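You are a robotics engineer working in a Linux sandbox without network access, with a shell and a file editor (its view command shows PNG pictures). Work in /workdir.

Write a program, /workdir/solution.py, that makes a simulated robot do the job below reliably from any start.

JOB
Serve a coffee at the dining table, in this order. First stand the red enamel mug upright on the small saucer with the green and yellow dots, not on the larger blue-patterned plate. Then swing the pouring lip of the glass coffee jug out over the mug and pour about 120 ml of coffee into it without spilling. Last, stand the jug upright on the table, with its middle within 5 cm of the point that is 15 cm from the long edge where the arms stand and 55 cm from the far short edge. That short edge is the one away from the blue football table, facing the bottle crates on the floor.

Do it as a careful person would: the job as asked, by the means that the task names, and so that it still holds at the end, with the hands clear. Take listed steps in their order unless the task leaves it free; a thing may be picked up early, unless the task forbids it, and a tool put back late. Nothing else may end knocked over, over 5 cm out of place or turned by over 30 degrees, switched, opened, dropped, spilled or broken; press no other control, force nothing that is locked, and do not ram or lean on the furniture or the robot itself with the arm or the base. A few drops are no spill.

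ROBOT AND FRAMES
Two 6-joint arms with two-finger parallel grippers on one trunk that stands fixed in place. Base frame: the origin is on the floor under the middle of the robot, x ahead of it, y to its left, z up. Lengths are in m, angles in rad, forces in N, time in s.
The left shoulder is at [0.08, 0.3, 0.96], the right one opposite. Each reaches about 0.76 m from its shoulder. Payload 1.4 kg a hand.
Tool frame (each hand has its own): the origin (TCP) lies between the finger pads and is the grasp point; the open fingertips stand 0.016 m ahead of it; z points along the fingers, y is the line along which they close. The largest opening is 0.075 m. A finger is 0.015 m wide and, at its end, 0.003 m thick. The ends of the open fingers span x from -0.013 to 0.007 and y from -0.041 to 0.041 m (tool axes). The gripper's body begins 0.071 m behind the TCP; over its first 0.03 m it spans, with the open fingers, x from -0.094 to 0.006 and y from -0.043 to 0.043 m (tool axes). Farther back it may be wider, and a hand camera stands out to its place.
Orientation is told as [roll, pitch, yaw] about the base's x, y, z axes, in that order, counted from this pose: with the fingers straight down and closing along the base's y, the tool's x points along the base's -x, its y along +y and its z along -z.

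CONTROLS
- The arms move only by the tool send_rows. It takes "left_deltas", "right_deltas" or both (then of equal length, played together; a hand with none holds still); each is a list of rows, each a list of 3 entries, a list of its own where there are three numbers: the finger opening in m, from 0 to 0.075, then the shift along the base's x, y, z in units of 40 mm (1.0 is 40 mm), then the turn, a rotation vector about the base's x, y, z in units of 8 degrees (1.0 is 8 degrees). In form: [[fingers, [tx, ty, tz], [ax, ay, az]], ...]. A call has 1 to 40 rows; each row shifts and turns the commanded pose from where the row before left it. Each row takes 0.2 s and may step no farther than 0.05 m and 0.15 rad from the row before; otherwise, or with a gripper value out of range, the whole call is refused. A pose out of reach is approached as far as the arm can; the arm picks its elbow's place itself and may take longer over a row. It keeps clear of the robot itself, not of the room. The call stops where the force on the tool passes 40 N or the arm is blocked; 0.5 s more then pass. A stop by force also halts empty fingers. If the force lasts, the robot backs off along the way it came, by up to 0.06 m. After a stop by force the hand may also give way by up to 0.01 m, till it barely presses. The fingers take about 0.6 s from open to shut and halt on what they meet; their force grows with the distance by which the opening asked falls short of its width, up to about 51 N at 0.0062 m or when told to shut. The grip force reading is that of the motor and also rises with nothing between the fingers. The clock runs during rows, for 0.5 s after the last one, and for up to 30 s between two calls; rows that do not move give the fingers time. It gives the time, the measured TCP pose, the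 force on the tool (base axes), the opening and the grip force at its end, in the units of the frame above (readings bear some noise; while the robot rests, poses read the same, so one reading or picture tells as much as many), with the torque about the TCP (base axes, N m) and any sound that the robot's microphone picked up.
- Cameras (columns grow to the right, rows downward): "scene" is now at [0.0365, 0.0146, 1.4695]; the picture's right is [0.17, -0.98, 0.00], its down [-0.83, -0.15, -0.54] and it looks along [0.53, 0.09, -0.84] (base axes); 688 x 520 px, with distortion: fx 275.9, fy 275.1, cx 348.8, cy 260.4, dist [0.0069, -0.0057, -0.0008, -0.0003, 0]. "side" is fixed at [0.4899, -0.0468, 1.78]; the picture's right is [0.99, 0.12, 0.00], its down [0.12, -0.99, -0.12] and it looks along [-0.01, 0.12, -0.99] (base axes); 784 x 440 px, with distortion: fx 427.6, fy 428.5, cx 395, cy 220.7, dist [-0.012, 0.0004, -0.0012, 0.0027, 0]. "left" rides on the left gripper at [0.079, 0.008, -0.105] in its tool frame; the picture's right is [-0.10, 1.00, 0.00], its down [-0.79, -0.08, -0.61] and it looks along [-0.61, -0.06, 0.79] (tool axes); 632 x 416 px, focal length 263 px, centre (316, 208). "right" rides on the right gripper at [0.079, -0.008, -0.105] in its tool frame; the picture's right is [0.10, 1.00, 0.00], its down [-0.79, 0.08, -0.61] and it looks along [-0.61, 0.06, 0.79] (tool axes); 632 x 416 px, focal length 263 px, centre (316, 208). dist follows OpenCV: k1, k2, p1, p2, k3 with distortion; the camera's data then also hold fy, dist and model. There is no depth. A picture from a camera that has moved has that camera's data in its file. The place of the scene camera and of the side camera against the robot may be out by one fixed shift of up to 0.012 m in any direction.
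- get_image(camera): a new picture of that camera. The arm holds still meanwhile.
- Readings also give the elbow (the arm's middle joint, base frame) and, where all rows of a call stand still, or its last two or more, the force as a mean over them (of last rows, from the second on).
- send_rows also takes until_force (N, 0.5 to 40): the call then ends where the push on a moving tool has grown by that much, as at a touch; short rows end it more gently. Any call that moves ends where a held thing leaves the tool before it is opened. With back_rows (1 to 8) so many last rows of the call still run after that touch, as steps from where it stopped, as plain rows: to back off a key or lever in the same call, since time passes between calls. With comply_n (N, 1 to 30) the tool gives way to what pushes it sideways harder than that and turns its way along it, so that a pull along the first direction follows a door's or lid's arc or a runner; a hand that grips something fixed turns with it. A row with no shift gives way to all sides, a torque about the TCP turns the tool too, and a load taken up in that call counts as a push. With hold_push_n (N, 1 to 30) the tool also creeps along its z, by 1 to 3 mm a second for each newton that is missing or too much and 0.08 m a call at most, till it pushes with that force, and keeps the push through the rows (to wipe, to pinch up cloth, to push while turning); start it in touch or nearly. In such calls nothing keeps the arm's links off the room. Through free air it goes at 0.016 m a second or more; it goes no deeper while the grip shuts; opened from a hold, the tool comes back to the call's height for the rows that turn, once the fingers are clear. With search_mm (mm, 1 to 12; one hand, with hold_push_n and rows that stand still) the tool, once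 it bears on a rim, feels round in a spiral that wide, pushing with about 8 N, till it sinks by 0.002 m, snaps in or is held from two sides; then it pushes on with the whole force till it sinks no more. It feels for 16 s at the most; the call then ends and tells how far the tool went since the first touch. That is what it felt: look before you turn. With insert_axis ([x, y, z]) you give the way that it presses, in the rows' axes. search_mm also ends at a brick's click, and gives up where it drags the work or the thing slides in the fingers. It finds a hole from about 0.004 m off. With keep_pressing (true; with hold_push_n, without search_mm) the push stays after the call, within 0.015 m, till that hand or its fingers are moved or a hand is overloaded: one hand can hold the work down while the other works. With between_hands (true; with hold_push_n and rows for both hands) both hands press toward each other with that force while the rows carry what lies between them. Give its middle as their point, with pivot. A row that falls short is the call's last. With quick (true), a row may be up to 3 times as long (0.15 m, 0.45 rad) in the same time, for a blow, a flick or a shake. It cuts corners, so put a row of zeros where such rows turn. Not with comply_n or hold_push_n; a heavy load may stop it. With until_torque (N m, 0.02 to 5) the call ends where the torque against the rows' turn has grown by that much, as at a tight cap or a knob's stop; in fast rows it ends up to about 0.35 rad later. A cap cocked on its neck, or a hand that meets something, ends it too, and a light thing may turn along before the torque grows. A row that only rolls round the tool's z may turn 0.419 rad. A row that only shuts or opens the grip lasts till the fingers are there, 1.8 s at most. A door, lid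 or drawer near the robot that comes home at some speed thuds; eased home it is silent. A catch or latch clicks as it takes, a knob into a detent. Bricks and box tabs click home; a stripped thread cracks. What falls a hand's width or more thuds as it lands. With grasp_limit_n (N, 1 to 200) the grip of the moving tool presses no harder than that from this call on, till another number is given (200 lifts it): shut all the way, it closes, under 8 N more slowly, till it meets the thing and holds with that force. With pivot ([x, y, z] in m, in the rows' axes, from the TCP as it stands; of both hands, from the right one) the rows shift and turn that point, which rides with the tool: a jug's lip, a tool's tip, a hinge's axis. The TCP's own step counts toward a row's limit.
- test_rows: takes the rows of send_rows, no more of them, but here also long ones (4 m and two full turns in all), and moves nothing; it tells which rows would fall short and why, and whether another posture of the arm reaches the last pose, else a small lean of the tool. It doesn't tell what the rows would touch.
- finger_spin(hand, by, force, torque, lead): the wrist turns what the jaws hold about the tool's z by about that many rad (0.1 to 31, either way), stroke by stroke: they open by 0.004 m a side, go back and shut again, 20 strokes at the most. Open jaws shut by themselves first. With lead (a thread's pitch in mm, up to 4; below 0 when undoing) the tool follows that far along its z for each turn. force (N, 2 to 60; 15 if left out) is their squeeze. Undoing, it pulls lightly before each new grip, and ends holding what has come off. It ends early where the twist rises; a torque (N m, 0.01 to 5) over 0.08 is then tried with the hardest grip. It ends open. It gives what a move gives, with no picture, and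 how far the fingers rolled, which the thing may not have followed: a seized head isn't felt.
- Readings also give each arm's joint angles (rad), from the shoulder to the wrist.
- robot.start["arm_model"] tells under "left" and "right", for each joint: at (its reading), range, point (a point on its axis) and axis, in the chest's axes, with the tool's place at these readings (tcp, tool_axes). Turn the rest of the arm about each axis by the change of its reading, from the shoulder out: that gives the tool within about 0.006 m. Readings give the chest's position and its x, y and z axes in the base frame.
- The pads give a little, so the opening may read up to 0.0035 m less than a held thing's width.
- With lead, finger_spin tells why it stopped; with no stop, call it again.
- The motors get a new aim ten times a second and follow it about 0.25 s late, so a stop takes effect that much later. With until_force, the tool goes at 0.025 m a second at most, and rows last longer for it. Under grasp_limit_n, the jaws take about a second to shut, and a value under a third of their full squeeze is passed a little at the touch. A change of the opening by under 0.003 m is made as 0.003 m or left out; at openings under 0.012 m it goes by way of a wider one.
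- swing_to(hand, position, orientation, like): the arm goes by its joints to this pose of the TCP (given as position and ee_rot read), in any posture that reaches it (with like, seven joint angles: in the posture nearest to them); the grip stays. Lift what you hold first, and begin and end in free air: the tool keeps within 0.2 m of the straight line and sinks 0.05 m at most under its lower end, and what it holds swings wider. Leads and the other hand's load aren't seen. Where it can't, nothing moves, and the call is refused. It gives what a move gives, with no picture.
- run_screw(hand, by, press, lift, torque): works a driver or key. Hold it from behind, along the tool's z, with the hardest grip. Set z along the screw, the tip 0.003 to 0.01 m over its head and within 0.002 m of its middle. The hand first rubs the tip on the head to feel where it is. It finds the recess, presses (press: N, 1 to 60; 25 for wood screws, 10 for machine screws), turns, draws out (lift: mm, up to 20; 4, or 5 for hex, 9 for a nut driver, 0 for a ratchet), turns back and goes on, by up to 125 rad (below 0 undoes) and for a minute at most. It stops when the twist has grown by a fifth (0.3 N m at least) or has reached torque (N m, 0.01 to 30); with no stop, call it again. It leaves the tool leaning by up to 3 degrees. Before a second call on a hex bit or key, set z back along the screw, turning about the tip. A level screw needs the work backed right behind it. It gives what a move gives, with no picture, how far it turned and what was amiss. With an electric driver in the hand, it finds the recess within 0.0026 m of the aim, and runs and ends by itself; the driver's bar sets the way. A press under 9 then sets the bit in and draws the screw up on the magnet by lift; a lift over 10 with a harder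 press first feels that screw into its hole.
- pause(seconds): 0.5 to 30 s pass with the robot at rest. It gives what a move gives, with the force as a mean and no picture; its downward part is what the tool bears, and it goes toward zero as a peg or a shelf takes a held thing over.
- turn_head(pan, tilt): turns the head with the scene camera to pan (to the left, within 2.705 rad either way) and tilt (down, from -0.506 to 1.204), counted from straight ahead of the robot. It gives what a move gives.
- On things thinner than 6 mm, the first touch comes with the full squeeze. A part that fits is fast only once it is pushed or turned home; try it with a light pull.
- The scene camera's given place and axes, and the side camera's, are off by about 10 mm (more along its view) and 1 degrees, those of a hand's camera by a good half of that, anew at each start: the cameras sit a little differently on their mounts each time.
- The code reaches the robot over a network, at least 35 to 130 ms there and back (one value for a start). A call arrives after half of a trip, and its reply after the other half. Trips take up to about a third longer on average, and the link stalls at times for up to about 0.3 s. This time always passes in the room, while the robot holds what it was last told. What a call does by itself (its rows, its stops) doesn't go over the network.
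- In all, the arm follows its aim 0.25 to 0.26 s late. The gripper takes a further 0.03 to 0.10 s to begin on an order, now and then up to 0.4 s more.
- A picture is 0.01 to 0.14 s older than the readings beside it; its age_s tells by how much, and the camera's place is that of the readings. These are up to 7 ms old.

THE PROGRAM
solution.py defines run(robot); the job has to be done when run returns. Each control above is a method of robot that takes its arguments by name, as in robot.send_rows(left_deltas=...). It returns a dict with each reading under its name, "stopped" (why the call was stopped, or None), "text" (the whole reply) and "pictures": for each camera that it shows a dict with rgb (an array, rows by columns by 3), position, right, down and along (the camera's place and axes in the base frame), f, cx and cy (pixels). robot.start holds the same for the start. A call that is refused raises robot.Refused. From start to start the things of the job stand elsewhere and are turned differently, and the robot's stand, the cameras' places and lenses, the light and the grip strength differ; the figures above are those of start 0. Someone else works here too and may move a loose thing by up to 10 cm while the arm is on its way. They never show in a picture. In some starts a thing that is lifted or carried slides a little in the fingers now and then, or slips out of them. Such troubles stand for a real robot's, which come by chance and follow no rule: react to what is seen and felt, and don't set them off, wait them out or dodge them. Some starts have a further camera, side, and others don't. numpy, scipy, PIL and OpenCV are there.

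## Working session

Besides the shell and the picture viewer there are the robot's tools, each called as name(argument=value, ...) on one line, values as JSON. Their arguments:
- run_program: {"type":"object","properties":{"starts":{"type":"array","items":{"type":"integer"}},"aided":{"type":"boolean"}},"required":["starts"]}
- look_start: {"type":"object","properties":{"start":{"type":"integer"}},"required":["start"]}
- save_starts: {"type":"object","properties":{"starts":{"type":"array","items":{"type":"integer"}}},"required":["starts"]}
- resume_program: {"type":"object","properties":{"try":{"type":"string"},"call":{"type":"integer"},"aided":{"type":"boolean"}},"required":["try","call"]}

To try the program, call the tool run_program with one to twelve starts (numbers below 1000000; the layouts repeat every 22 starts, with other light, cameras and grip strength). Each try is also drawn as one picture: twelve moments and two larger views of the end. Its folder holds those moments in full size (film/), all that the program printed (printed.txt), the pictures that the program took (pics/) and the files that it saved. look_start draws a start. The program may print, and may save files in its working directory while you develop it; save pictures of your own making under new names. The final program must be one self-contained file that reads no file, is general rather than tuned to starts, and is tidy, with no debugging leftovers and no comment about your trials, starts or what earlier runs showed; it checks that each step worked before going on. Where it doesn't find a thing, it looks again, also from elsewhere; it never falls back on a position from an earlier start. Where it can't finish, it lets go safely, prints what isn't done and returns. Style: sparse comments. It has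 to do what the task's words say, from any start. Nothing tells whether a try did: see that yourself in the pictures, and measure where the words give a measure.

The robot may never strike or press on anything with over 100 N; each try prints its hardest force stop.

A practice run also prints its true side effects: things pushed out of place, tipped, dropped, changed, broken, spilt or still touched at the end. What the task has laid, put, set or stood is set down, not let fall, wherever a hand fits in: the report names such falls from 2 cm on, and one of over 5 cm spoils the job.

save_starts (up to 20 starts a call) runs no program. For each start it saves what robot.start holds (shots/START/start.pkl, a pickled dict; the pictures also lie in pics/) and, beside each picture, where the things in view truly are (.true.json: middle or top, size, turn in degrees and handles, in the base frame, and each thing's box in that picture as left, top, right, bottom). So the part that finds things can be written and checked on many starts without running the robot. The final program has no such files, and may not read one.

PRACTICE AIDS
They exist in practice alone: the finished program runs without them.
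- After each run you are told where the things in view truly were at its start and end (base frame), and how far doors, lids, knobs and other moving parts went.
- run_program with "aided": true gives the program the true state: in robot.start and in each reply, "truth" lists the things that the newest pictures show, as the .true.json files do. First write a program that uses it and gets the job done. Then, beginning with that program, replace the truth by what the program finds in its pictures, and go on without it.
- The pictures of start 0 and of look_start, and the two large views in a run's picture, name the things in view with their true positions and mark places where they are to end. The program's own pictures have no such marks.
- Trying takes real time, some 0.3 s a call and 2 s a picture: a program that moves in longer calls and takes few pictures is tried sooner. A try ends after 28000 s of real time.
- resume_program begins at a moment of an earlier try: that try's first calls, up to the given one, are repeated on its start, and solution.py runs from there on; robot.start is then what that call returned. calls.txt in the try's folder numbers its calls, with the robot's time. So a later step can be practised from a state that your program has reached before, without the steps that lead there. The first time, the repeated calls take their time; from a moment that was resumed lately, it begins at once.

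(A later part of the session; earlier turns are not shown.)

```bash
cd /workdir && cat src/e_plan.py
```

```text
# ---------------------------------------------------------------- planning
# An ease is 1 well within reach and clear of everything, and below 0 where a pose cannot be had.

HEAD_POLE = np.array([[0, 0, z, 0.07] for z in np.arange(0.9, 1.6, 0.1)])
TRUNK_FRONT = 0.22
HOPELESS = 50
PROGRESS = np.linspace(0, 1, 11)
STAND_OFF = 0.085
READY_TILT, LEAN = rad(25), rad(14)
FULCRUM = np.array([-0.056, 0, ROD_Z - ROD])


def strain(ease):
    return 9 * (1 - np.clip(ease, -1, 1)) ** 3 + HOPELESS * (ease < 0)


class Room:
    """The space left by the table, the job's things, the arms, and all else on the table that is not wood.

    What a view does not show is taken over from the room as it was before.
    """

    def __init__(self, rig, table, view, things, before):
        self.rig, self.table, self.things = rig, table, things
        self.corner = np.r_[-TABLE_HALF - 0.1, 0]
        cells = self.corner + 0.01 * np.moveaxis(np.indices((105, 165, 30)), 0, -1)
        top, balls = table(cells[:, :, 0]), np.vstack([thing.pose.place(thing.balls) for thing in things])
        view.cover_balls(balls - [0, 0, 0, 0.01])
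        stood = np.min([norm(top - thing.pose.p) for thing in things], 0) < 0.06
        self.unseen = ~view.shows(view.project(top)) & ~stood & (before.unseen if before else True)

        view.cover_balls(balls + [0, 0, 0, 0.014])
        r, g, b = tones(view, table)
        foreign = np.float32(cv2.blur(np.hypot((g - 0.55 * r - 0.45 * b) / 0.08, (r - b) / 0.22), (3, 3)) > 1)
        foreign = cv2.morphologyEx(foreign, cv2.MORPH_OPEN, np.ones((3, 3)))
        solid = (probe(view, foreign, table(cells)) > 0.5) & (abs(cells) < [*TABLE_HALF - 0.03, 0.16]).all(-1)
        solid[..., 0] = binary_opening(solid[..., 0], np.ones((2, 2))) & (top[..., 0] > TRUNK_FRONT)
        self.solid = np.where(view.shows(view.project(table(cells))), solid, before.solid) if before else solid
        self.distances = 0.01 * distance_transform_edt(~np.logical_and.accumulate(self.solid, 2))

    def cells(self, points):
        return np.moveaxis(self.table.inverse(points) - self.corner, -1, 0) / 0.01

    def doubt(self, stands):
        """The cost of standing a thing where the table has not been seen."""
        feet = self.cells(stands.p[..., None, :] + ring(0.045, 0, 12))[:2]
        return 14 * map_coordinates(np.float32(self.unseen), feet, order=1, mode="nearest").mean(-1)

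    def clearance(self, balls, skip=(), extra=HEAD_POLE):
        clutter = map_coordinates(self.distances, self.cells(balls[..., :3]), order=1, mode="nearest") - balls[..., 3]
        known = [thing.pose.place(thing.balls) for thing in self.things if thing not in skip]
        return np.minimum(clutter.min(-1), gap(balls, np.vstack([*known, extra])))

    def arm_clearance(self, arm, poses, skip=()):
        balls, other = arm_balls(arm.hand, poses), self.rig.other(arm)
        local = self.table.inverse(balls[..., :3])
        outside = np.concatenate([abs(local[..., :2]) - TABLE_HALF, local[..., 2:]], -1).clip(0)
        robot = np.vstack([HEAD_POLE, arm_balls(other.hand, other.pose)])
        return np.minimum((norm(outside) - balls[..., 3]).min(-1), self.clearance(balls, skip, robot))

    def ease(self, arm, poses, skip=(), load=NO_LOAD):
        reach = slack(arm.hand, arm.own(poses), load)
        return np.minimum(reach / 0.2, self.arm_clearance(arm, poses, skip) / 0.03).clip(max=1) * arm.trust(poses)

    def elbow_room(self, thing, poses, skip=()):
        """How far a thing stays from all others and from the table's edges."""
        inside = (TABLE_HALF - abs(self.table.inverse(poses.p)[..., :2])).min(-1) - 0.04
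        return np.minimum(self.clearance(poses.place(thing.balls), (thing, *skip)), inside)

    def squeeze(self, thing, routes, skip=()):
        """The cost of routes that pass nearer to something than they begin and end."""
        room = self.elbow_room(thing, routes, skip)
        wanted = np.minimum(np.minimum(room[..., :1], room[..., -1:]), 0.03)
        return 150 * (wanted - room).clip(0).max(-1)


def backed_off(grip, distance=STAND_OFF):
    """On the way to a grip, along the middle line of the wedge-shaped fingers."""
    return grip @ Pose([-min(0.36 * distance, 0.018), 0, -distance])


def free_way(room, arm, goal):
    """Poses along a swing of the joints, bent as little as keeps the arm clear."""
    first, last = (joints_for(arm.hand, pose)[0] for pose in (arm.aim, goal))
    t = np.linspace(0, 1, 21)[:, None]
    bends = np.stack(combinations((0, -0.25, -0.5, 0.25), (0, -0.12, -0.25, -0.5, -0.8), (0, -0.2, 0.3, 0.6),
                                  (0, 0.4), [0], [0]), 1)
    angles = first + t * (last - first) + sin(pi * t) * bends[:, None]
    poses = chain(arm.hand, angles)[0]
    clear = room.arm_clearance(arm, poses)
    gone = np.pad(norm(np.diff(poses.p, axis=1)).cumsum(1), ((0, 0), (1, 0)))
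    wanted = np.minimum(np.minimum(clear[:, :1] + 0.3 * gone, clear[:, -1:] + 0.3 * (gone[:, -1:] - gone)), 0.05)
    limits = np.minimum(angles - np.maximum(JOINT_LOW, [-3, -3, 0.35, -3, -3, -3]), JOINT_HIGH - angles).min(-1)
    cost = 100 * (wanted - clear).clip(0).max(1) + norm(bends) + HOPELESS * (limits[:, 1:-1].min(1) < 0)
    return [*poses[cost.argmin(), 1:-1], goal]


def routes_from(start, places, turns, bows):
    """Routes of an upright thing, each bowed out of the straight line."""
    line_to = start.p + PROGRESS[:, None] * (places - start.p)[..., None, :]
    return upright(line_to + sin(pi * PROGRESS)[:, None] * bows[:, None], start.yaw + np.outer(turns, PROGRESS))


def bowed_routes(room, thing, places, turns, costs, skip=()):
    """The cheapest routes of a thing to any of these places and turns."""
    i, bow = combinations(np.arange(len(turns)), (0, -0.04, -0.08, 0.04))
    routes = routes_from(thing.pose, (places + 0 * level(turns))[i], turns[i], along(room.table.R[:, 0], bow))
    costs = costs[i] + 8 * abs(bow) + room.squeeze(thing, routes + thing.lift * Z, skip)
    best = np.argsort(costs)[:24]
    return routes[best], costs[best]


Stroke = namedtuple("Stroke", "cost arm grip route whole")


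def plan_stroke(room, thing, routes, costs):
    """The pinch on the rim that takes a thing farthest along one of its routes."""
    side, dip, angle = combinations((-1, 1), rad([42, 50, 58, 68]), rad(np.arange(0, 360, 10)))
    grips = Pose(thing.pinch[0] * level(angle + side * pi / 2) + thing.pinch[1] * Z,
                 turn(level(angle), side * thing.lean) @ pointing(angle, dip))
    short = 1.5 + 5 * (1 - PROGRESS) + HOPELESS * (room.elbow_room(thing, routes) < 0.015) + room.doubt(routes)
    short[:, 0], short[:, -1] = HOPELESS, 0
    strokes = []
    for arm in room.rig.arms:
        tools = thing.pose @ grips
        first = np.min([room.ease(arm, tools, [thing]), room.ease(arm, backed_off(tools), [thing]),
                        gap(grips.place(HAND_BALLS), thing.balls[2:]) / 0.012], 0)
        fit = np.argsort(strain(first))[:70]
        held = grips[fit][:, None]
        ease = room.ease(arm, routes[:, None] @ held + thing.lift / 2 * Z, [thing], Load(thing.weight, held.inverse(MIDDLE)))
        ease = np.minimum(np.minimum.accumulate(ease, -1), first[fit, None])
        cost = (costs[:, None] + short)[:, None] + strain(ease) + 3 * (dip[fit, None] - rad(54)) ** 2
        route, grip, end = np.unravel_index(cost.argmin(), cost.shape)
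        strokes.append(Stroke(cost.min(), arm, held[grip, 0], routes[route, :end + 1], PROGRESS[end] == 1))
    best = min(strokes, key=lambda stroke: stroke.cost)
    if best.cost >= HOPELESS:
        raise Trouble(f"no hand can move the {thing.name} by its rim")
    return best


def plan_watch(room, arm, target, wanted, busy, blockers, lowest, facing=None):
    """A pose from which this hand's camera sees the wanted points, clear of the busy balls; and its cost."""
    yaw, elevation, distance, aside, roll = combinations(
        bearing(arm.hand, target) + rad(np.arange(-90, 91, 10)), lowest + rad([0, 6, 12]), (0.25, 0.3, 0.35, 0.41),
        (-0.45, 0, 0.45), rad([-75, -50, -25, 0, 25, 50, 75]))
    sight = Pose(target, pointing(yaw, elevation, roll)).back(distance)
    poses = sight @ Pose(R=turn(X, aside) @ turn(Y, rad(15))) @ Pose(-arm.mount.p)
    cost = 5 * (distance - 0.25) + 0.6 * abs(aside) + 0.3 * abs(roll) + (elevation - lowest)
    if facing is not None:
        cost += 4 * (abs(wrap(yaw - facing)) - rad(55)).clip(0) ** 2 + HOPELESS * (abs(wrap(yaw - facing)) > rad(95))
    cost += strain(np.minimum(slack(arm.hand, poses) / 0.15, room.clearance(arm_balls(arm.hand, poses)) / 0.04))
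    keep = np.argsort(cost)[:800]
    poses, sight, cost = poses[keep], sight[keep], cost[keep]
    cost += strain((gap(arm_balls(arm.hand, poses), busy) - 0.055) / 0.07) + strain(arm.trust(poses))
    cost += 6 * (1 - arm.lens.shows(arm.lens.project(poses.inverse[:, None](wanted))).mean(1))
    cost += 60 * (-gap(sight.place(np.outer(np.arange(0.03, 0.2, 0.03), [0, 0, 1, 0.15])), blockers)).clip(0)
    return poses[cost.argmin()], cost.min()


def handle_grip(hand, dip):
    """Fingers above and below the whole of the handle's top bar, from the side that faces the robot."""
    axes = turn(X, dip) @ pointing(-pi / 2, 0, -pi / 2) @ turn(Y, rad(-27))
    return as_right(hand, Pose([-0.0845, 0, ROD_Z], axes).back(-0.024))


def tipped(angle):
    """The jug tipped forward over the lower finger."""
    return Pose().turned(turn(Y, angle), FULCRUM)


def pouring(rim, azimuth, tilt):
    """The jug's pose with its lip over the mug, as low as its belly allows."""
    height = np.interp(tilt, rad([25, 40, 48, 55, 65, 75]), [0.125, 0.078, 0.063, 0.055, 0.046, 0.041])
    return Pose(rim + along(Z, height) - 0.008 * level(azimuth), turn(Z, azimuth) @ turn(Y, tilt)) @ Pose(-JUG_LIP)


def pour_poses(rim, azimuth):
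    """The jug's poses from its arrival to the steepest tilt."""
    jugs = pouring(rim, azimuth, np.r_[READY_TILT, READY_TILT, rad([43, 55, 68, 78])])
    return jugs @ tipped(np.r_[-READY_TILT - LEAN, np.zeros(5)])


def lowest_of_rim(jug):
    return jug(JUG_LIP * Z) + JUG_LIP[0] * unit(jug.up[2] * jug.up - Z)


def pour_costs(room, arm, jug, rim, grip, azimuths):
    """The arm stalls where it has to rest with too much sag, so that counts as well."""
    tools = pour_poses(rim, azimuths[:, None]) @ grip
    load = Load(jug.weight, grip.inverse(MIDDLE))
    sag = norm(braced(arm.hand, tools, load).p - tools.p)[:, :4].max(1)
    return strain(np.minimum(room.ease(arm, tools, [jug], load).min(1), (0.073 - sag) / 0.014))


def watch_pour(room, arm, jug, rim, grip, azimuth):
    jugs = pour_poses(rim, azimuth)
    hands = arm_balls(arm.hand, jugs @ grip)
    busy = np.concatenate([hands, jugs.place(jug.balls)], 1).reshape(-1, 4)
    wanted = np.vstack([rim + ring(0.05, 0, 12), jugs[2](ring(0.05, 0.094)), jugs[2](ring(0.05, 0.02))])
    return plan_watch(room, room.rig.other(arm), rim, wanted, busy, hands[2], rad(47), azimuth + pi)


Pour = namedtuple("Pour", "cost arm grip azimuth")


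def plan_pour(room, jug, rim):
    """Which hand pours, with which grip and toward where, so that the other can watch."""
    options = []
    for arm in room.rig.arms:
        azimuths = -SIDE[arm.hand] * rad(np.arange(0, 150, 6))
        for dip in rad([0, 8, 16]):
            grip = handle_grip(arm.hand, dip)
            costs = pour_costs(room, arm, jug, rim, grip, azimuths) + 2.5 * (arm.hand == "left") - dip
            options += [Pour(cost, arm, grip, azimuth) for cost, azimuth in zip(costs, azimuths) if cost < HOPELESS]
    best = Pour(HOPELESS, None, None, None)
    for option in sorted(options, key=lambda option: option.cost)[:24]:
        if option.cost + 1 < best.cost:
            cost = option.cost + watch_pour(room, option.arm, jug, rim, option.grip, option.azimuth)[1]
            best = option._replace(cost=cost) if cost < best.cost else best
    if not best.arm:
        raise Trouble("neither hand can pour where the mug stands")
    return best


def stand_costs(room, arm, jug, grip, stands, lean=LEAN):
    """The cost of taking the jug up, or setting it down, by its handle at these poses."""
    tools, load = stands @ grip, Load(jug.weight, grip.inverse(MIDDLE))
    return strain(np.min([room.ease(arm, backed_off(tools), [jug]), room.ease(arm, tools, [jug], load),
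                          room.ease(arm, stands @ tipped(-lean) @ grip + 0.06 * Z, [jug], load)], 0))


def free_stands(room, jug, place):
    """Poses for the jug at and around a place, and how cramped each one is."""
    x, y, yaw = combinations(np.arange(-4, 5) * 0.03, np.arange(-8, 9) * 0.04, rad(np.arange(-180, 180, 10)))
    stands = upright(place + np.c_[x, y, 0 * x] @ room.table.R.T, yaw)
    spare = room.elbow_room(jug, stands)
    return stands[spare > 0.005], 60 * (0.035 - spare[spare > 0.005]).clip(0)


def plan_carry(room, arm, jug, grip, stand, over, lean=LEAN):
    """The jug's poses from just above its stand to over the mug, and their cost.

    It leans back on the way, so that it stays on the fingers and keeps its coffee should the grip give.
    """
    rise, bow, hop = combinations((0.04, 0.08, 0.12), (0, -0.05, 0.05), (0, 0.04))
    bows = along(room.table.R[:, 0], bow) + along(Z, hop)
    routes = routes_from(stand, over.p, wrap(over.yaw - stand.yaw) + 0 * bow, bows)
    routes = (routes + along(Z, np.outer(rise, 1 - PROGRESS))) @ tipped(-lean)
    ease = room.ease(arm, routes @ grip, [jug], Load(jug.weight, grip.inverse(MIDDLE))).min(1)
    cost = strain(ease) + room.squeeze(jug, routes) + 6 * (rise + abs(bow) + hop)
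    return [stand @ tipped(-lean) + 0.03 * Z, *routes[cost.argmin()]], cost.min()
```

```bash
cd /workdir && cat src/d_rig.py && cat src/a_math.py
```

```text
# ---------------------------------------------------------------- the robot

def step(a, b):
    return b.p - a.p, turn_vector(b.R @ a.R.T)


def stepped(pose, shift, twist):
    return Pose(pose.p + shift, turn(twist) @ pose.R)


def eased(knots, speed, spin, most):
    """Poses 0.2 s apart along straight legs, easing in and out; speed in m/s, spin in rad/s."""
    legs = [step(a, b) for a, b in zip(knots, knots[1:])]
    times = np.cumsum([0] + [max(norm(shift) / speed, norm(twist) / spin, 1e-3) for shift, twist in legs])
    ramp = min(3, int(times[-1] / 0.4))
    count = min(int(np.ceil(times[-1] / 0.2)) + ramp, most)
    pace = np.minimum(np.minimum(np.arange(1, count + 1), np.arange(count, 0, -1)), ramp + 1)
    path = []
    for t in times[-1] * np.cumsum(pace) / pace.sum():
        i = min(np.searchsorted(times, t), len(legs)) - 1
        part = (t - times[i]) / (times[i + 1] - times[i])
        path.append(stepped(knots[i], part * legs[i][0], part * legs[i][1]))
    return path


class Arm:
    """One arm. It keeps track of the commanded pose, which leads the measured one under a load."""

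    def __init__(self, rig, hand):
        self.rig, self.hand = rig, hand
        self.opening, self.gripped, self.load = OPEN, OPEN, NO_LOAD
        self.command = self.aim = self.pose
        self.twist, self.offset = Pose(), 0 * Z
        self.mount, self.lens, self.failures = camera_mount(hand), None, []

    @property
    def pose(self):
        rolled = Rotation.from_euler("xyz", self.rig.state[self.hand + "_ee_rot"]).as_matrix()
        return Pose(self.rig.state[self.hand + "_position"], rolled @ FINGERS_DOWN)

    @property
    def width(self):
        return self.rig.state[self.hand + "_width"]

    @property
    def given(self):
        """How far the fingers have been pushed apart since they shut."""
        return max(0.0, self.width - self.gripped)

    @property
    def laden(self):
        return self.load.weight > 0 and self.width > 0.001

    def own(self, poses):
        """Tool poses from the head's view of the table, as this arm found things to lie when it gripped."""
        return poses @ self.twist + self.offset

    def check_hold(self):
        if abs(self.width - self.gripped) > 0.0035:
            raise Trouble(f"the load has slipped in the {self.hand} hand")

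    def trust(self, poses):
        """Less than 1 where the fingers would point as they did when something went wrong."""
        return np.prod([1 - 0.5 * soft(norm(poses.up - way), 0.5, 0.1) for way in self.failures], 0)

    def send(self, commands):
        """Play commanded poses, one a row."""
        rows = []
        for command in commands:
            shift, twist = step(self.command, command)
            parts = int(max(norm(shift) / 0.049, norm(twist) / 0.148)) + 1
            rows += [[self.opening, (shift / parts / 0.04).tolist(), (twist / parts / rad(8)).tolist()]] * parts
            self.command = command
        for i in range(0, len(rows), 40):
            reply = self.rig.call("send_rows", **{self.hand + "_deltas": rows[i:i + 40]})
            if reply["stopped"]:
                self.command = self.aim = self.pose
                raise Trouble(f"the {self.hand} arm stopped: {reply['stopped']}")
            if any("out of reach" in key for key in reply):
                self.aim = self.pose
                self.command = braced(self.hand, self.aim, self.load)
                if self.laden:
                    raise Trouble(f"the {self.hand} arm fell short with its load")
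                return

    def course(self, poses, speed, spin, most=80):
        path = eased([self.aim, *poses], speed, spin, most)
        self.aim = path[-1]
        return [braced(self.hand, pose, self.load) for pose in path]

    def taking_up(self, rows):
        """Commands that keep the tool in place while its load grows from nothing."""
        weights = np.linspace(0, self.load.weight, rows + 1)
        return [braced(self.hand, self.aim, Load(weight, self.load.middle)) for weight in weights]

    def move(self, *poses, speed=0.22, spin=0.7):
        commands = self.course(poses, speed, spin)
        self.send(commands + commands[-1:])

    def nudge(self, pose):
        """Move by what the measured pose lacks of `pose`."""
        self.move(stepped(self.aim, *step(self.pose, pose)), speed=0.05, spin=0.25)

    def settle(self, pose, within=0.0015):
        """Work off what friction leaves of a move."""
        for _ in range(3):
            shift, twist = step(self.pose, pose)
            if norm(shift) > within or norm(twist) > 8 * within:
                self.nudge(pose)

    def grip(self, opening):
        self.opening = opening
        self.send([self.command] * 4)
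        self.gripped = self.width

    def calibrate(self, pictures):
        """Find the camera on the hand, and what it can see past the open fingers."""
        fit = fit_mount(self.hand, pictures)
        if fit.quality > 0.3:
            self.mount = fit.pose
        self.lens = View(pictures[-1])
        self.lens.pose = self.mount
        for solid in hand_solids(OPEN):
            self.lens.cover(solid)

    def look(self):
        view = View(self.rig.picture(self.hand))
        view.hand = view.pose @ camera_mount(self.hand).inverse
        view.pose = view.hand @ self.mount
        for solid in hand_solids(self.width):
            view.cover(view.hand(solid))
        return view


class Rig:
    def __init__(self, robot):
        self.robot, self.state = robot, dict(robot.start)
        self.arms = [Arm(self, hand) for hand in SIDE]
        self.head_mount = Pose()

    def other(self, arm):
        return self.arms[arm is self.arms[0]]

    def call(self, control, **arguments):
        try:
            reply = getattr(self.robot, control)(**arguments)
        except self.robot.Refused as refusal:
            raise Trouble(f"{control} was refused: {refusal}") from refusal
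        self.state.update(reply)
        return reply

    def picture(self, camera):
        return self.robot.get_image(camera=camera)["pictures"][camera]

    def look(self, pan, tilt=0.85):
        if norm(np.subtract(self.state["head pan, tilt"], [pan, tilt])) > 0.02:
            self.call("turn_head", pan=float(pan), tilt=tilt)
        view = View(self.picture("scene"))
        view.pose = view.pose @ self.head_mount
        for arm in self.arms:
            view.cover_balls(arm_balls(arm.hand, arm.pose) + [0, 0, 0, 0.015])
        return view
"""Serve a coffee: mug onto the saucer, 120 ml into the mug, jug to its place.

The arms' readings are degrees off, so every grasp is steered by outlines of the things,
fitted in the hand cameras. The amount is read from the coffee's level in the mug.
"""
from collections import namedtuple

import cv2
import numpy as np
from numpy import cos, pi, radians as rad, sin
from scipy.ndimage import binary_opening, distance_transform_edt, map_coordinates
from scipy.spatial.transform import Rotation

X, Y, Z = np.eye(3)
SIDE = {"left": 1, "right": -1}
OPEN = 0.075


class Trouble(Exception):
    """A step that cannot be finished."""


# ---------------------------------------------------------------- geometry

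def dot(a, b):
    return np.einsum("...i,...i->...", a, b)


def norm(v):
    return np.sqrt(dot(v, v))


def unit(v):
    return np.asarray(v, float) / np.maximum(norm(v), 1e-12)[..., None]


def along(axis, amount):
    return np.asarray(amount, float)[..., None] * axis


def turn(axis, angle=1.0):
    vector = along(np.asarray(axis), angle)
    return Rotation.from_rotvec(vector.reshape(-1, 3)).as_matrix().reshape(vector.shape + (3,))


def turn_vector(matrix):
    return Rotation.from_matrix(np.array(matrix)).as_rotvec()


def wrap(angle):
    return (angle + pi) % (2 * pi) - pi


def heading(v):
    return np.arctan2(v[..., 1], v[..., 0])


def level(angle):
    return along(X, cos(angle)) + along(Y, sin(angle))


def between(a, b):
    """The shortest turn that takes direction a to direction b."""
    axis = np.cross(a, b)
    return turn(unit(axis), np.arctan2(norm(axis), a @ b))


def soft(value, low, high):
    return np.clip((value - low) / (high - low), 0, 1)


def combinations(*choices):
    return [grid.ravel() for grid in np.meshgrid(*choices, indexing="ij")]


class Pose:
    """A place with axes, or an array of them."""

    def __init__(self, p=(0, 0, 0), R=np.eye(3)):
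        shape = np.broadcast_shapes(np.shape(p)[:-1], R.shape[:-2])
        self.p, self.R = np.zeros(shape + (3,)) + p, np.broadcast_to(R, shape + (3, 3))

    def __call__(self, points):
        return np.einsum("...ij,...j->...i", self.R, points) + self.p

    def __matmul__(self, other):
        return Pose(self(other.p), self.R @ other.R)

    def __add__(self, shift):
        return Pose(self.p + shift, self.R)

    def __getitem__(self, index):
        return Pose(self.p[index], self.R[index])

    @property
    def inverse(self):
        return Pose(R=self.R.swapaxes(-1, -2)) @ Pose(-self.p)

    @property
    def up(self):
        return self.R[..., 2]

    @property
    def yaw(self):
        return heading(self.R[..., 0])

    @property
    def tilt(self):
        return np.arccos(np.clip(self.up[..., 2], -1, 1))

    def turned(self, matrix, about):
        return Pose(about, matrix) @ Pose(self.p - about, self.R)

    def back(self, distance):
        return self + along(self.up, -distance)

    def place(self, balls):
        """Balls (x, y, z, radius) that ride with the pose."""
        centres = balls[:, :3] @ self.R.swapaxes(-1, -2) + self.p[..., None, :]
        return np.concatenate([centres, np.broadcast_to(balls[:, 3:], centres.shape[:-1] + (1,))], -1)


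def upright(p, yaw=0.0):
    return Pose(p, turn(Z, yaw))


def gap(these, those):
    """The least distance between two sets of balls."""
    apart = norm(these[..., :, None, :3] - those[..., None, :, :3])
    return (apart - these[..., :, None, 3] - those[..., None, :, 3]).min((-1, -2))


# ---------------------------------------------------------------- the arms' reach, bulk and sag

FINGERS_DOWN = np.diag([-1.0, 1.0, -1.0])
JOINT_LOW = np.array([-2.58, -1.53, 0.04, -1.53, 0.04, -2.05])
JOINT_HIGH = np.array([3.01, 2.05, 3.05, 1.53, 3.10, 2.05])
STIFFNESS = np.array([80, 80, 80, 13, 13, 13])
SHOULDER = np.array([0.06, -0.3, 0.96])
UPPER_ARM, FOREARM, WRIST = 0.264, 0.2522, 0.074
HAND = np.array([0.044, 0, 0.1663])
HAND_BALLS = np.array([[0, 0, 0, 0.02], [-0.02, 0, -0.04, 0.035], [-0.044, 0, -0.085, 0.06],
                       [-0.044, 0, -0.13, 0.045], [0.04, 0, -0.11, 0.03], [0.079, 0, -0.105, 0.03]])
# Place along the links (0 shoulder, 1 elbow, 2 and 3 wrist joints) and radius.
ARM_BALLS = np.array([[3, 0.05], [2, 0.05], [1.67, 0.045], [1.33, 0.055], [1, 0.07], [0.65, 0.055], [0.3, 0.055]])

Load = namedtuple("Load", "weight middle")
NO_LOAD = Load(0.0, 0 * Z)


def pointing(yaw, dip, roll=0.0):
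    """Tool axes with the fingers along a heading and dipped below the level."""
    return turn(Z, yaw) @ turn(Y, dip - pi / 2) @ FINGERS_DOWN @ turn(Z, roll)


def bearing(hand, p):
    return heading(p - SHOULDER * [1, -SIDE[hand], 1])


def as_right(hand, pose):
    """Mirrors a pose of the left arm into one of the right arm, and back."""
    mirror = np.array([1.0, -SIDE[hand], 1.0])
    return Pose(pose.p * mirror, pose.R * np.outer(mirror, mirror))


def joints_for(hand, pose):
    """The joint angles at a tool pose, and how much farther the arm could stretch."""
    pose = as_right(hand, pose)
    wrist = pose(-HAND) - SHOULDER
    swing = heading(wrist)
    out, across = level(swing), level(swing + pi / 2)
    pitch = np.arctan2(dot(pose.up, out), pose.up[..., 2]) % (2 * pi)
    bend = -np.arcsin(np.clip(dot(pose.up, across), -1, 1))
    hinge = along(out, cos(pitch)) - along(Z, sin(pitch))
    roll = np.arctan2(-dot(pose.R[..., 1], hinge), dot(pose.R[..., 0], hinge))
    r, h = dot(wrist, out) - 0.02 - WRIST * sin(pitch), wrist[..., 2] - WRIST * cos(pitch)
    span = np.hypot(r, h)
    elbow = np.arccos(np.clip((span ** 2 - UPPER_ARM ** 2 - FOREARM ** 2) / (2 * UPPER_ARM * FOREARM), -1, 1))
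    lift = np.arctan2(r, h) - np.arctan2(FOREARM * sin(elbow), UPPER_ARM + FOREARM * cos(elbow))
    angles = [swing, lift, elbow + 0.24, pitch - lift - elbow - 0.24, bend + pi / 2, roll]
    return np.stack(angles, -1), UPPER_ARM + FOREARM - span


def chain(hand, angles):
    """The tool's pose at these joint angles, with a point and the axis of each joint."""
    swing, lift, elbow, wrist, bend, roll = np.moveaxis(angles, -1, 0)
    out, across = level(swing), level(swing + pi / 2)
    points = [SHOULDER + 0 * out, SHOULDER + 0.02 * out]
    for length, pitch in ((UPPER_ARM, lift), (FOREARM, lift + elbow - 0.24), (WRIST, lift + elbow + wrist)):
        points.append(points[-1] + length * (along(out, sin(pitch)) + along(Z, cos(pitch))))
    flange = turn(Z, swing) @ turn(Y, pitch)
    tool = Pose(points[-1], flange @ turn(X, bend - pi / 2) @ turn(Z, roll)) @ Pose(HAND)
    axes, mirror = [Z + 0 * out, across, across, across, flange[..., 0], tool.up], [1, -SIDE[hand], 1]
    return as_right(hand, tool), np.stack(points + points[-1:], -2) * mirror, np.stack(axes, -2) * mirror


def arm_balls(hand, pose):
    points = chain(hand, joints_for(hand, pose)[0])[1][..., 1:5, :]
    centres = (1 - abs(ARM_BALLS[:, :1] - np.arange(4))).clip(0) @ points
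    radii = np.broadcast_to(ARM_BALLS[:, 1:], centres.shape[:-1] + (1,))
    return np.concatenate([pose.place(HAND_BALLS), np.concatenate([centres, radii], -1)], -2)


def braced(hand, pose, load):
    """The pose to command so that the soft joints come to rest at `pose` under a load."""
    if not load.weight:
        return pose
    angles = joints_for(hand, pose)[0]
    tool, points, axes = chain(hand, angles)
    levers = np.cross(axes, tool(load.middle)[..., None, :] - points)[..., 2]
    return chain(hand, angles - SIDE[hand] * load.weight * levers / STIFFNESS)[0] @ tool.inverse @ pose


def slack(hand, pose, load=NO_LOAD):
    """How far the arm stays from its joint limits and its full stretch; below 0 is out of reach."""
    angles, spare = joints_for(hand, pose)
    least = np.minimum(np.minimum(angles - JOINT_LOW, JOINT_HIGH - angles).min(-1), 6 * spare)
    return np.minimum(least, slack(hand, braced(hand, pose, load))) if load.weight else least
```

```bash
cd /workdir && cat src/b_view.py src/c_things.py
```

```text
# ---------------------------------------------------------------- pictures and outlines

class View:
    """A picture with its camera's pose; `covered` marks what the camera's own hand hides."""

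    def __init__(self, picture):
        self.focal = np.array([picture["f"], picture.get("fy", picture["f"])])
        self.centre = np.array([picture["cx"], picture["cy"]])
        rgb = np.ascontiguousarray(picture["rgb"])
        if picture.get("dist") is not None:
            lens = np.array([[self.focal[0], 0, self.centre[0]], [0, self.focal[1], self.centre[1]], Z])
            rgb = cv2.undistort(rgb, lens, np.asarray(picture["dist"], float))
        self.rgb = cv2.GaussianBlur(rgb.astype(np.float32), (0, 0), 0.6)
        axes = np.array([picture["right"], picture["down"], picture["along"]]).T
        self.pose = Pose(picture["position"], turn(turn_vector(axes)))
        self.covered = np.ones(rgb.shape[:2], np.uint8)
        self.covered[3:-3, 3:-3] = 0

    def project(self, points):
        q = (points - self.pose.p) @ self.pose.R
        return q[..., :2] / np.maximum(q[..., 2:], 0.01) * self.focal + self.centre

    def ray(self, pixels):
        q = (np.asarray(pixels) - self.centre) / self.focal
        return q @ self.pose.R[:, :2].T + self.pose.up

    def colours(self, pixels, image=None):
        grid = pixels.reshape(len(pixels), -1, 2).astype(np.float32)
        image = self.rgb if image is None else image
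        found = cv2.remap(image, grid, None, cv2.INTER_LINEAR, borderMode=cv2.BORDER_REPLICATE)
        return found.reshape(pixels.shape[:-1] + image.shape[2:])

    def shows(self, pixels):
        u, v = np.moveaxis(np.clip(np.rint(pixels), 0, np.array(self.covered.shape[::-1]) - 1).astype(int), -1, 0)
        return self.covered[v, u] == 0

    def cover(self, points):
        hull = cv2.convexHull(np.clip(self.project(points), -3000, 3000).astype(np.int32))
        cv2.fillConvexPoly(self.covered, hull, 1)
        cv2.polylines(self.covered, [hull], True, 1, 5)

    def cover_balls(self, balls):
        for centre, radius in zip(balls[:, :3], balls[:, 3]):
            if dot(centre - self.pose.p, self.pose.up) > radius:
                facing = between(Z, centre - self.pose.p)
                self.cover(centre + ring(radius, 0, 12) @ facing.T)


# An outline is an array of samples: point, tangent, inward direction, and the colour
# weights under which the inside is the brighter side.
DARK = (-1.0, 0.0, 0.0)
SOOTY = (-0.15, -0.25, -0.6)
RED = (0.3, -1.0, 0.0)
COOL = (-0.6, 0.2, 0.7)


def stroke(points, tangents, inward, tint):
    return np.stack(np.broadcast_arrays(points, tangents, inward, np.array(tint)), 1)


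def line(a, b, count):
    a, b = np.array(a, float), np.array(b, float)
    return a + (np.arange(count)[:, None] + 0.5) / count * (b - a), np.tile(unit(b - a), (count, 1))


def arc(radius, z, middle, half, count):
    angles = middle + half * (2 * (np.arange(count) + 0.5) / count - 1)
    return radius * level(angles) + z * Z, level(angles + pi / 2)


def ring(radius, z, count=8):
    return arc(radius, z, 0, pi, count)[0]


def tube(axis, tangents, radius, eye, tint):
    """Both flanks of a rod as seen from the eye."""
    sight = eye - axis
    square = sight - tangents * (sight * tangents).sum(1)[:, None]
    k = np.minimum(radius / norm(square), 0.9)[:, None]
    across, toward = unit(np.cross(tangents, square)), unit(square)
    radius = np.reshape(radius, (-1, 1))
    flanks = [s * across * np.sqrt(1 - k * k) + toward * k for s in (1, -1)]
    return np.vstack([stroke(axis + radius * out, tangents, -out, tint) for out in flanks])


Trace = namedtuple("Trace", "points pixels normals tints")


def trace(view, outline, pose):
    """The visible samples of an outline in the picture, with their outward normals."""
    samples = outline(pose.inverse(view.pose.p))
    points = pose(samples[:, 0])
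    pixels = view.project(points)
    onward, inward = (view.project(points + 1e-4 * samples[:, i] @ pose.R.T) - pixels for i in (1, 2))
    normals = unit(onward[:, ::-1] * [1, -1])
    normals *= -np.sign((normals * inward).sum(1))[:, None]
    keep = view.shows(pixels)
    return Trace(samples[keep, 0], pixels[keep], normals[keep], samples[keep, 3])


def find_edges(view, seen, reach):
    """For each sample, the best edge along its normal, and how far to trust it."""
    steps = np.arange(-reach - 1.5, reach + 1.6, 0.5)
    spots = seen.pixels[:, None] + steps[:, None] * seen.normals[:, None]
    aside = seen.normals[:, None, ::-1] * [1, -1]
    rgb = sum(view.colours(spots + s * aside) for s in (-1.2, 0, 1.2)) / 3
    value = (rgb * seen.tints[:, None]).sum(2) / (rgb.mean((1, 2))[:, None] + 25)
    drop, steps = value[:, :-4] - value[:, 4:], steps[2:-2]
    peak = (drop[:, 1:-1] >= drop[:, :-2]) & (drop[:, 1:-1] > drop[:, 2:])
    merit = peak * np.minimum(drop[:, 1:-1], 0.3) * np.exp(-0.4 * (steps[1:-1] / reach) ** 2)
    best, row = merit.argmax(1) + 1, np.arange(len(drop))
    a, b, c = (drop[row, best + i] for i in (-1, 0, 1))
    offset = steps[best] + 0.25 * np.clip((a - c) / np.minimum(a - 2 * b + c, -1e-6), -1, 1)
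    return seen.pixels + offset[:, None] * seen.normals, np.clip((merit.max(1) - 0.03) / 0.08, 0, 1)


Fit = namedtuple("Fit", "pose quality")
NO_FIT = Fit(None, 0.0)
CENTRE = 0.06 * Z


def refine(views, outline, guess, spread, reaches=(6, 4, 3, 2, 2), pivot=CENTRE, prior=None):
    """Pull an outline onto the pictures' edges; spread bounds the shift and the turn about the pivot."""
    pose, prior, stiff = guess, prior or guess, 1 / np.asarray(spread) ** 2
    for reach in reaches:
        traces = [(view, trace(view, outline, pose)) for view in views]
        found = [(view, seen, *find_edges(view, seen, reach)) for view, seen in traces if len(seen.points) > 11]
        if not found:
            return NO_FIT
        for _ in range(4):
            rows, misses, middle = [], [], pose(pivot)
            for view, seen, edges, _ in found:
                points = pose(seen.points)
                q = view.pose.inverse(points)
                scaled = seen.normals * view.focal / q[:, 2:]
                slope = np.c_[scaled, -(scaled * q[:, :2]).sum(1) / q[:, 2]] @ view.pose.R.T
                rows.append(np.c_[slope, np.cross(points - middle, slope)])
                misses.append(((edges - view.project(points)) * seen.normals).sum(1))
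            rows, miss, trust = np.vstack(rows), np.concatenate(misses), np.concatenate([f[3] for f in found])
            weight = trust / (1 + (miss / (0.3 * reach)) ** 2)
            drift = np.r_[middle - prior(pivot), turn_vector(pose.R @ prior.R.T)]
            step = np.linalg.solve((rows.T * weight) @ rows + np.diag(stiff), rows.T @ (weight * miss) - stiff * drift)
            pose = pose.turned(turn(step[3:]), middle) + step[:3]
    return Fit(pose, float((trust * np.exp(-0.5 * (miss / 0.9) ** 2)).sum() / (len(miss) + 8)))


def sweep(view, outline, guess, window, ranges, count, pivot=CENTRE):
    """The likeliest poses near a guess, by sliding its outline over the picture at several ranges."""
    pad, tries = window + 6, []
    image = cv2.copyMakeBorder(cv2.GaussianBlur(view.rgb, (0, 0), 1.0), *[pad] * 4, cv2.BORDER_REPLICATE)
    image /= cv2.blur(image.mean(2), (15, 15))[..., None] + 25
    planes, sight = {}, guess(pivot) - view.pose.p
    for extra in ranges:
        pose = guess + extra * unit(sight)
        seen = trace(view, outline, pose)
        if len(seen.points) < 12:
            continue
        score = np.zeros((2 * window + 1,) * 2, np.float32)
        for pixel, normal, tint in zip(seen.pixels, seen.normals, map(tuple, seen.tints)):
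            if tint not in planes:
                planes[tint] = image @ np.float32(tint)
            inner, outer = (planes[tint][v:v + len(score), u:u + len(score)]
                            for u, v in np.rint(pixel + 6 + np.outer([-2, 2], normal)).astype(int))
            score += np.clip(inner - outer, -0.1, 0.25)
        for v, u in np.argwhere((score == cv2.dilate(score, np.ones((7, 7)))) & (score > 0.6 * score.max())):
            aim = view.ray(view.project(pose(pivot)) + [u - window, v - window])
            moved = pose.turned(between(sight, aim), view.pose.p)
            tries.append((score[v, u] / (len(seen.points) + 8), moved))
    return [pose for _, pose in sorted(tries, key=lambda t: -t[0])[:count]]


def best_of(fits):
    return max(fits, key=lambda fit: fit.quality, default=NO_FIT)


# ---------------------------------------------------------------- the hand in its own camera

def finger_outline(width):
    edges = [((0.0068, 0.0032, 0.0126), (0.0072, 0.0074, -0.0126), 8, -Y),
             ((0.0072, 0.0074, -0.0126), (0.0075, 0.0144, -0.03), 6, -Y),
             ((0.0068, 0.0008, 0.0146), (0.0068, 0.0012, 0.0146), 2, -Z),
             ((0.0048, 0, 0.0146), (-0.0061, 0, 0.0137), 3, Y),
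             ((-0.0061, 0, 0.0137), (-0.039, 0.0014, -0.025), 12, Y)]
    one = np.vstack([stroke(*line(a, b, count), inward, DARK) for a, b, count, inward in edges])
    one[:, 0, 1] += width / 2
    both = np.vstack([one, one * [1, -1, 1]])
    return lambda eye: both


def hand_solids(width):
    """Convex pieces of the gripper, in the tool frame."""
    finger = np.array([[0.007, 0, 0.015], [-0.007, 0, 0.015], [0.007, 0.003, 0.015], [0.008, 0, -0.06],
                       [0.008, 0.028, -0.055], [-0.07, 0, -0.06], [-0.07, 0.028, -0.06]]) + width / 2 * Y
    rail = [[x, y, z] for x in (0.006, -0.09) for y in (-0.07, 0.07) for z in (-0.058, -0.09)]
    return finger, finger * [1, -1, 1], np.array(rail)


def camera_mount(hand):
    right = unit([-0.0977 * SIDE[hand], 0.9952, 0])
    down = unit(np.cross([-0.609, -0.0598 * SIDE[hand], 0.791], right))
    return Pose([0.0793, 0.0078 * SIDE[hand], -0.1044], np.array([right, down, np.cross(right, down)]).T)


def fit_mount(hand, pictures):
    """The camera's true pose on the hand, from pictures of the open fingers."""
    views, outline, stated = [View(picture) for picture in pictures], finger_outline(OPEN), camera_mount(hand)
    for view in views:
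        view.pose = stated
    starts = [Pose(pose.p) for view in views
              for pose in sweep(view, outline, Pose(), 45, np.arange(-0.033, 0.034, 0.003), 3, pivot=0 * Z)]
    spread = [0.01] * 3 + [0.007] * 3
    fit = best_of([refine(views, outline, start, spread, pivot=0 * Z, prior=Pose()) for start in starts])
    return Fit(fit.pose and fit.pose.inverse @ stated, fit.quality)


# ---------------------------------------------------------------- the things
# Each has its origin under its middle. The mug's handle points along x, the jug's along -x.

TABLE_Z = 0.76
TABLE_AHEAD = np.array([0.82, -0.05, TABLE_Z])
TABLE_HALF, TABLE_LEG = np.array([0.42, 0.72]), np.array([0.335, 0.63])
MUG_RIM, MUG_TOP, MUG_BORE, MUG_FLOOR = 0.0394, 0.0783, 0.0365, 0.004
JUG_LIP = np.array([0.046, 0, 0.105])
SEAT, MIDDLE = 0.008 * Z, 0.04 * Z
ROD, ROD_Z, ROD_END = 0.0072, 0.0945, -0.1019


def mug_body(eye):
    facing, wall = heading(eye), line(0.012 * Z, 0.06 * Z, 8)
    return np.vstack([tube(*arc(MUG_RIM, MUG_TOP, facing, pi, 36), 0.0022, eye, DARK),
                      tube(*wall, np.interp(wall[0][:, 2], [0.01, 0.07], [0.0368, 0.0397]), eye, RED),
                      stroke(*arc(0.0376, 0.002, facing, 1.0, 14), Z, RED)])


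def mug_handle(eye):
    corners = [(0.048, 0, 0.0615), (0.069, 0, 0.058), (0.072, 0, 0.036), (0.05, 0, 0.022)]
    return np.vstack([tube(*line(a, b, 4), 0.004, eye, RED) for a, b in zip(corners, corners[1:])])


def saucer_body(eye):
    return np.vstack([stroke(*arc(0.078, 0.0225, 0, pi, 48), -level(np.linspace(-pi, pi, 48)), COOL),
                      tube(*arc(0.0475, 0.009, 0, pi, 12), 0.001, eye, DARK)])


def jug_body(eye):
    facing, near = heading(eye), np.arccos(min(0.0502 / np.hypot(*eye[:2]), 1)) - 0.25
    belly = line(0.01 * Z, 0.04 * Z, 5)
    return np.vstack([stroke(*arc(0.0502, 0.0863, facing, near, 16), Z, SOOTY),
                      stroke(*arc(0.0502, 0.1013, facing, near, 16), -Z, SOOTY),
                      stroke(*arc(0.0502, 0.0863, facing + pi, 1.0, 12), Z, DARK),
                      stroke(*arc(0.0511, 0.1011, facing + pi, 1.2, 16), -Z, DARK),
                      tube(*line(0.0863 * Z, 0.1013 * Z, 2), 0.0502, eye, DARK),
                      tube(*belly, np.interp(belly[0][:, 2], [0.01, 0.04], [0.0488, 0.0559]), eye, DARK),
                      stroke(*arc(0.0457, 0.003, facing, 0.9, 10), Z, DARK)])


def jug_handle(eye):
    x, z = ROD_END + 0.016, ROD_Z - 0.016
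    points, tangents = (part[:, [0, 2, 1]] for part in arc(0.016, 0, 0.75 * pi, pi / 4, 4))
    return np.vstack([tube(*line((-0.056, 0, ROD_Z), (x, 0, ROD_Z), 6), ROD, eye, DARK),
                      tube(points + [x, 0, z], tangents, ROD, eye, DARK),
                      tube(*line((ROD_END, 0, z), (ROD_END, 0, 0.029), 8), ROD, eye, DARK)])


# Likenesses take the logarithms of red, green and blue, less those of the table's wood.
def like_wood(r, g, b):
    return soft(abs(g - 0.55 * r - 0.45 * b), 0.06, 0.015) * soft(abs(r - b), 0.7, 0.4) * soft(r, -0.9, -0.5)


def like_enamel(r, g, b):
    return soft(r - 1.5 * g + 0.5 * b, 0.2, 0.45)


def like_china(r, g, b):
    return soft(b - r, 0.2, 0.4) * soft(b, 0.3, 0.55)


def like_dots(r, g, b):
    return soft(g - 0.45 * r - 0.55 * b, 0.02, 0.1) * soft(g, -0.2, 0.1)


def like_coffee(r, g, b):
    return soft(r, -0.3, -0.8) * soft(r - g, 0.15, 0.0)


class Thing:
    """What a thing looks like, the balls that hold it (body first), and where it was last seen.

    Its wall is pinched at the radius and height `pinch`, where it leans inward by `lean`.
    """
    handle, pose, plain = None, None, 0.5

    def outline(self, eye):
        return np.vstack([self.body(eye), self.handle(eye)]) if self.handle else self.body(eye)


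class Mug(Thing):
    name, body, handle = "mug", staticmethod(mug_body), staticmethod(mug_handle)
    weight, lift, pinch, lean = 1.8, 0.045, (0.038, 0.064), rad(-2)
    balls = np.array([[0, 0, 0.025, 0.045], [0, 0, 0.058, 0.045], [0.055, 0, 0.042, 0.028]])
    probes = [(like_enamel, np.vstack([ring(0.028, 0.012), ring(0.028, 0.04), ring(0.025, 0.07)]), 1.0),
              (like_enamel, ring(0.085, 0.04, 12), -1.0)]


class Saucer(Thing):
    name, body, plain = "saucer", staticmethod(saucer_body), 0.38
    balls = np.array([[*point, 0.025] for point in ring(0.058, 0.005, 10)])
    probes = [(like_china, ring(0.062, 0.016, 16), 0.6), (like_china, ring(0.095, 0.02, 16), -0.8),
              (like_dots, np.vstack([ring(0.012, 0.008, 6), ring(0.024, 0.008), ring(0.037, 0.008, 11)]), 0.6)]


class Jug(Thing):
    name, body, handle = "jug", staticmethod(jug_body), staticmethod(jug_handle)
    weight, lift, pinch, lean = 8.2, 0.015, (0.048, 0.088), rad(13)
    balls = np.array([[0, 0, 0.04, 0.058], [0, 0, 0.075, 0.058], [-0.085, 0, 0.088, 0.026], [-0.1, 0, 0.045, 0.02]])
    probes = [(like_coffee, np.vstack([ring(0.04, 0.012), ring(0.03, 0.03), ring(0.05, 0.094, 12)]), 1.0),
              (like_coffee, ring(0.1, 0.05, 12), -1.0)]


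def top_grid(pitch):
    x, y = (np.arange(pitch - half, half, pitch) for half in TABLE_HALF)
    return np.stack(np.broadcast_arrays(x[:, None], y, 0.0), -1).reshape(-1, 3)


def tones(view, table):
    logs, spots = np.log(view.rgb + 8), view.project(table(top_grid(0.03)))
    if view.shows(spots).sum() < 10:
        return np.zeros((3,) + logs.shape[:2], np.float32)
    return np.moveaxis(logs - np.median(view.colours(spots[view.shows(spots)], logs), 0), -1, 0)


def probe(view, image, points):
    pixels = view.project(points)
    return view.colours(pixels, image) * view.shows(pixels)


def step_strength(inner, outer):
    """How plainly wood gives way to something else, at each of several distances from an edge."""
    return soft(norm(inner - outer), 0.2, 1.2).min(0)


def rough_table(view, tone, wood, colour):
    """The top's direction from its planks; its place from its edges and its two near legs."""
    r, g, b = tone
    cells = np.stack(np.broadcast_arrays(*np.ogrid[-0.7:0.7:0.005, -1.3:1.3:0.005], 0.0), -1)
    middle = cells[70:210, 160:360] + TABLE_AHEAD
    slope = np.gradient(view.colours(view.project(middle), g))
    doubled = (slope[0] + 1j * slope[1]) ** 2 * cv2.erode(probe(view, wood, middle), np.ones((3, 3)))
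    frame = upright(TABLE_AHEAD, np.angle((doubled / (abs(doubled) + 0.001)).sum()) / 2)

    pixels = view.project(frame(cells))
    flat, woody, shown = view.colours(pixels, colour), view.colours(pixels, wood), view.shows(pixels)
    score, half = 0, np.rint(TABLE_HALF / 0.005).astype(int)
    for axis, sign in ((0, -1), (0, 1), (1, -1), (1, 1)):
        inner, outer = (np.array([np.roll(flat, s * sign * k, axis) for k in (1, 2, 4)]) for s in (1, -1))
        edge = step_strength(inner, outer) * np.roll(woody, 4 * sign, axis) * np.roll(shown, -4 * sign, axis)
        length, play = np.ones((2, 2), int)
        length[axis], play[1 - axis] = 2 * half[1 - axis], 7
        side = cv2.blur(cv2.dilate(edge, np.ones(play[::-1])), length.tolist(), borderType=cv2.BORDER_CONSTANT)
        score = score + np.roll(side, -sign * half[axis], axis)
    dark = soft(g, -0.2, -0.9) * soft(r - b, -0.4, -0.2)
    legs = sum(probe(view, dark, frame(cells - depth * Z)) for depth in (0.4, 0.52, 0.64)) / 3
    legs -= np.maximum(np.roll(legs, 30, 1), np.roll(legs, -30, 1))
    for sign in (-1, 1):
        score += 0.5 * np.roll(legs.clip(0), np.rint(TABLE_LEG * [1, sign] / 0.005).astype(int), (0, 1))
    inside = (abs(cells[..., :2]) < [0.28, 0.58]).all(-1)
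    return frame @ Pose(cells[inside][score[inside].argmax()])


def find_table(view):
    """The table top as a rectangle of colour steps. It also levels the camera's pose."""
    r, g, b = tone = tones(view, Pose(TABLE_AHEAD))
    wood = cv2.blur(like_wood(r, g, b), (5, 5))
    colour = cv2.medianBlur(np.dstack([(g - 0.55 * r - 0.45 * b) / 0.05, g / 0.2, (r - b) / 0.25]), 3)
    start = rough_table(view, tone, wood, colour)
    corners = np.r_[TABLE_HALF, 0] * [[-1, -1, 0], [1, -1, 0], [1, 1, 0], [-1, 1, 0], [-1, -1, 0]]
    edge, onward = np.hstack([line(a, b, 50) for a, b in zip(corners, corners[1:])])

    def placed(v):
        table = upright(start.p + v[..., :3] * [1, 1, 0], start.yaw + v[..., 5])
        return table, (table + v[..., :3] * Z).turned(turn(v[..., 3:] * [1, 1, 0]), view.pose.p)

    spread, dice = np.array([0.03, 0.03, 0.012, 0.012, 0.012, 0.025]), np.random.default_rng(0)
    best = spread * dice.normal(size=(40, 6))
    for blur in np.geomspace(0.012, 0.001, 16):
        tries = dice.multivariate_normal(best.mean(0), 1.6 * np.cov(best.T), 240)
        offsets = np.multiply.outer(np.outer([1, -1], blur + np.array([0.003, 0.009, 0.017])), np.cross(Z, onward))
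        pixels = view.project(placed(tries)[1][:, None]((edge + offsets)[:, :, None]))
        seen = view.shows(pixels).all((0, 1)) * view.colours(pixels[0, -1], wood)
        steps = np.array([[view.colours(line_of_pixels, colour) for line_of_pixels in side] for side in pixels])
        merit = (step_strength(*steps) * seen).mean(-1)
        best = tries[np.argsort(0.003 * norm(tries / spread) ** 2 - merit)[:40]]
    table, seen = placed(best.mean(0))
    view.pose = table @ seen.inverse @ view.pose
    return Fit(table, np.median(merit))


def candidates(view, table, thing, count=3):
    """The places on the table whose colours are most like the thing's."""
    places, colours = table(top_grid(0.01)), tones(view, table)
    score = sum(weight * probe(view, like(*colours), places[:, None] + points).mean(1)
                for like, points, weight in thing.probes)
    found = []
    while len(found) < count and score.max() > 0.3:
        best = places[score.argmax()]
        found.append(Fit(Pose(best), score.max()))
        score[norm(places - best) < 0.06] = 0
    return found


def contrast(view, outline, pose):
    seen = trace(view, outline, pose)
    if not len(seen.points):
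        return 0.0
    inner, outer = (view.colours(seen.pixels + s * seen.normals) for s in (-1.5, 1.5))
    return np.clip(((inner - outer) * seen.tints).sum(1) / (outer.mean(1) + 25), -0.3, 0.3).sum()


def with_handle(view, thing, pose):
    """The pose turned about its own axis to where the handle shows best."""
    if not thing.handle:
        return pose
    turns = [pose @ upright(0 * Z, yaw) for yaw in rad(np.arange(0, 360, 3))]
    return max(turns, key=lambda turned: contrast(view, thing.handle, turned))


# How far to search in pixels, the shift and turn to expect, and how often to shake a poor fit loose.
Search = namedtuple("Search", "window spread shakes")
FROM_ABOVE = Search(12, np.array([0.02, 0.02, 0.003, 0.02, 0.02, 0.02]), 0)
FIRST_LOOK = Search(90, np.array([0.03, 0.03, 0.03, 0.06, 0.06, 0.12]), 30)
NEXT_LOOK = Search(22, np.array([0.006, 0.006, 0.006, 0.04, 0.04, 0.04]), 20)


def fit_near(view, outline, guess, search):
    """The best fit near a guess; the farther from it a fit lies, the more it has to show."""
    def judged(start):
        fit = refine([view], outline, start, search.spread, prior=Pose(start.p, guess.R))
        if not fit.pose:
            return fit
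        change = np.r_[fit.pose(CENTRE) - guess(CENTRE), turn_vector(fit.pose.R @ guess.R.T)] / search.spread
        return Fit(fit.pose, fit.quality - min(0.015 * change @ change, 0.12))

    starts = sweep(view, outline, guess, search.window, np.arange(-3, 4) * search.window / 4000, 5)
    best, dice = best_of(map(judged, [guess, *starts])), np.random.default_rng(0)
    for _ in range(search.shakes):
        if best.pose and best.quality < 0.58:
            centre, (shift, twist) = best.pose(CENTRE), dice.normal(size=(2, 3))
            shaken = best.pose.turned(turn(twist * search.spread[3:]), centre) + 0.002 * shift
            best = best_of([best, judged(shaken + 0.04 * dice.normal() * (centre - view.pose.p))])
    return best


def coffee_in_jug(view, pose):
    """The height of the coffee, from the far edge of its surface."""
    def surface(z):
        radius = np.interp(z, [0.01, 0.04, 0.05, 0.086], [0.0488, 0.0559, 0.0555, 0.047])
        return lambda eye: stroke(*arc(radius, z, heading(eye) + pi, 1.1, 30), -Z, DARK)

    heights = np.arange(0.02, 0.075, 0.0005)
    steps = np.array([contrast(view, surface(z), pose) for z in heights])
    return np.average(heights, weights=(steps - 0.7 * steps.max()).clip(1e-9))


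def coffee_in_mug(view, pose):
    """The millilitres in the mug, from how far down its far wall is red."""
    heights = np.arange(0.07, MUG_FLOOR, -0.0002)
    facing = heading(pose.inverse(view.pose.p))
    wall = pose(ring(MUG_BORE, 0, 72)[27:45] @ turn(Z, facing + pi).T + along(Z, heights)[:, None])
    r, g, _ = np.moveaxis(view.colours(view.project(wall)), -1, 0)
    red = np.median((r - g) / (r + g + 20), axis=1)
    wet = heights[red < 0.45 * np.maximum.accumulate(red)]
    return 1e6 * pi * MUG_BORE ** 2 * (wet.max(initial=MUG_FLOOR) - MUG_FLOOR)
```

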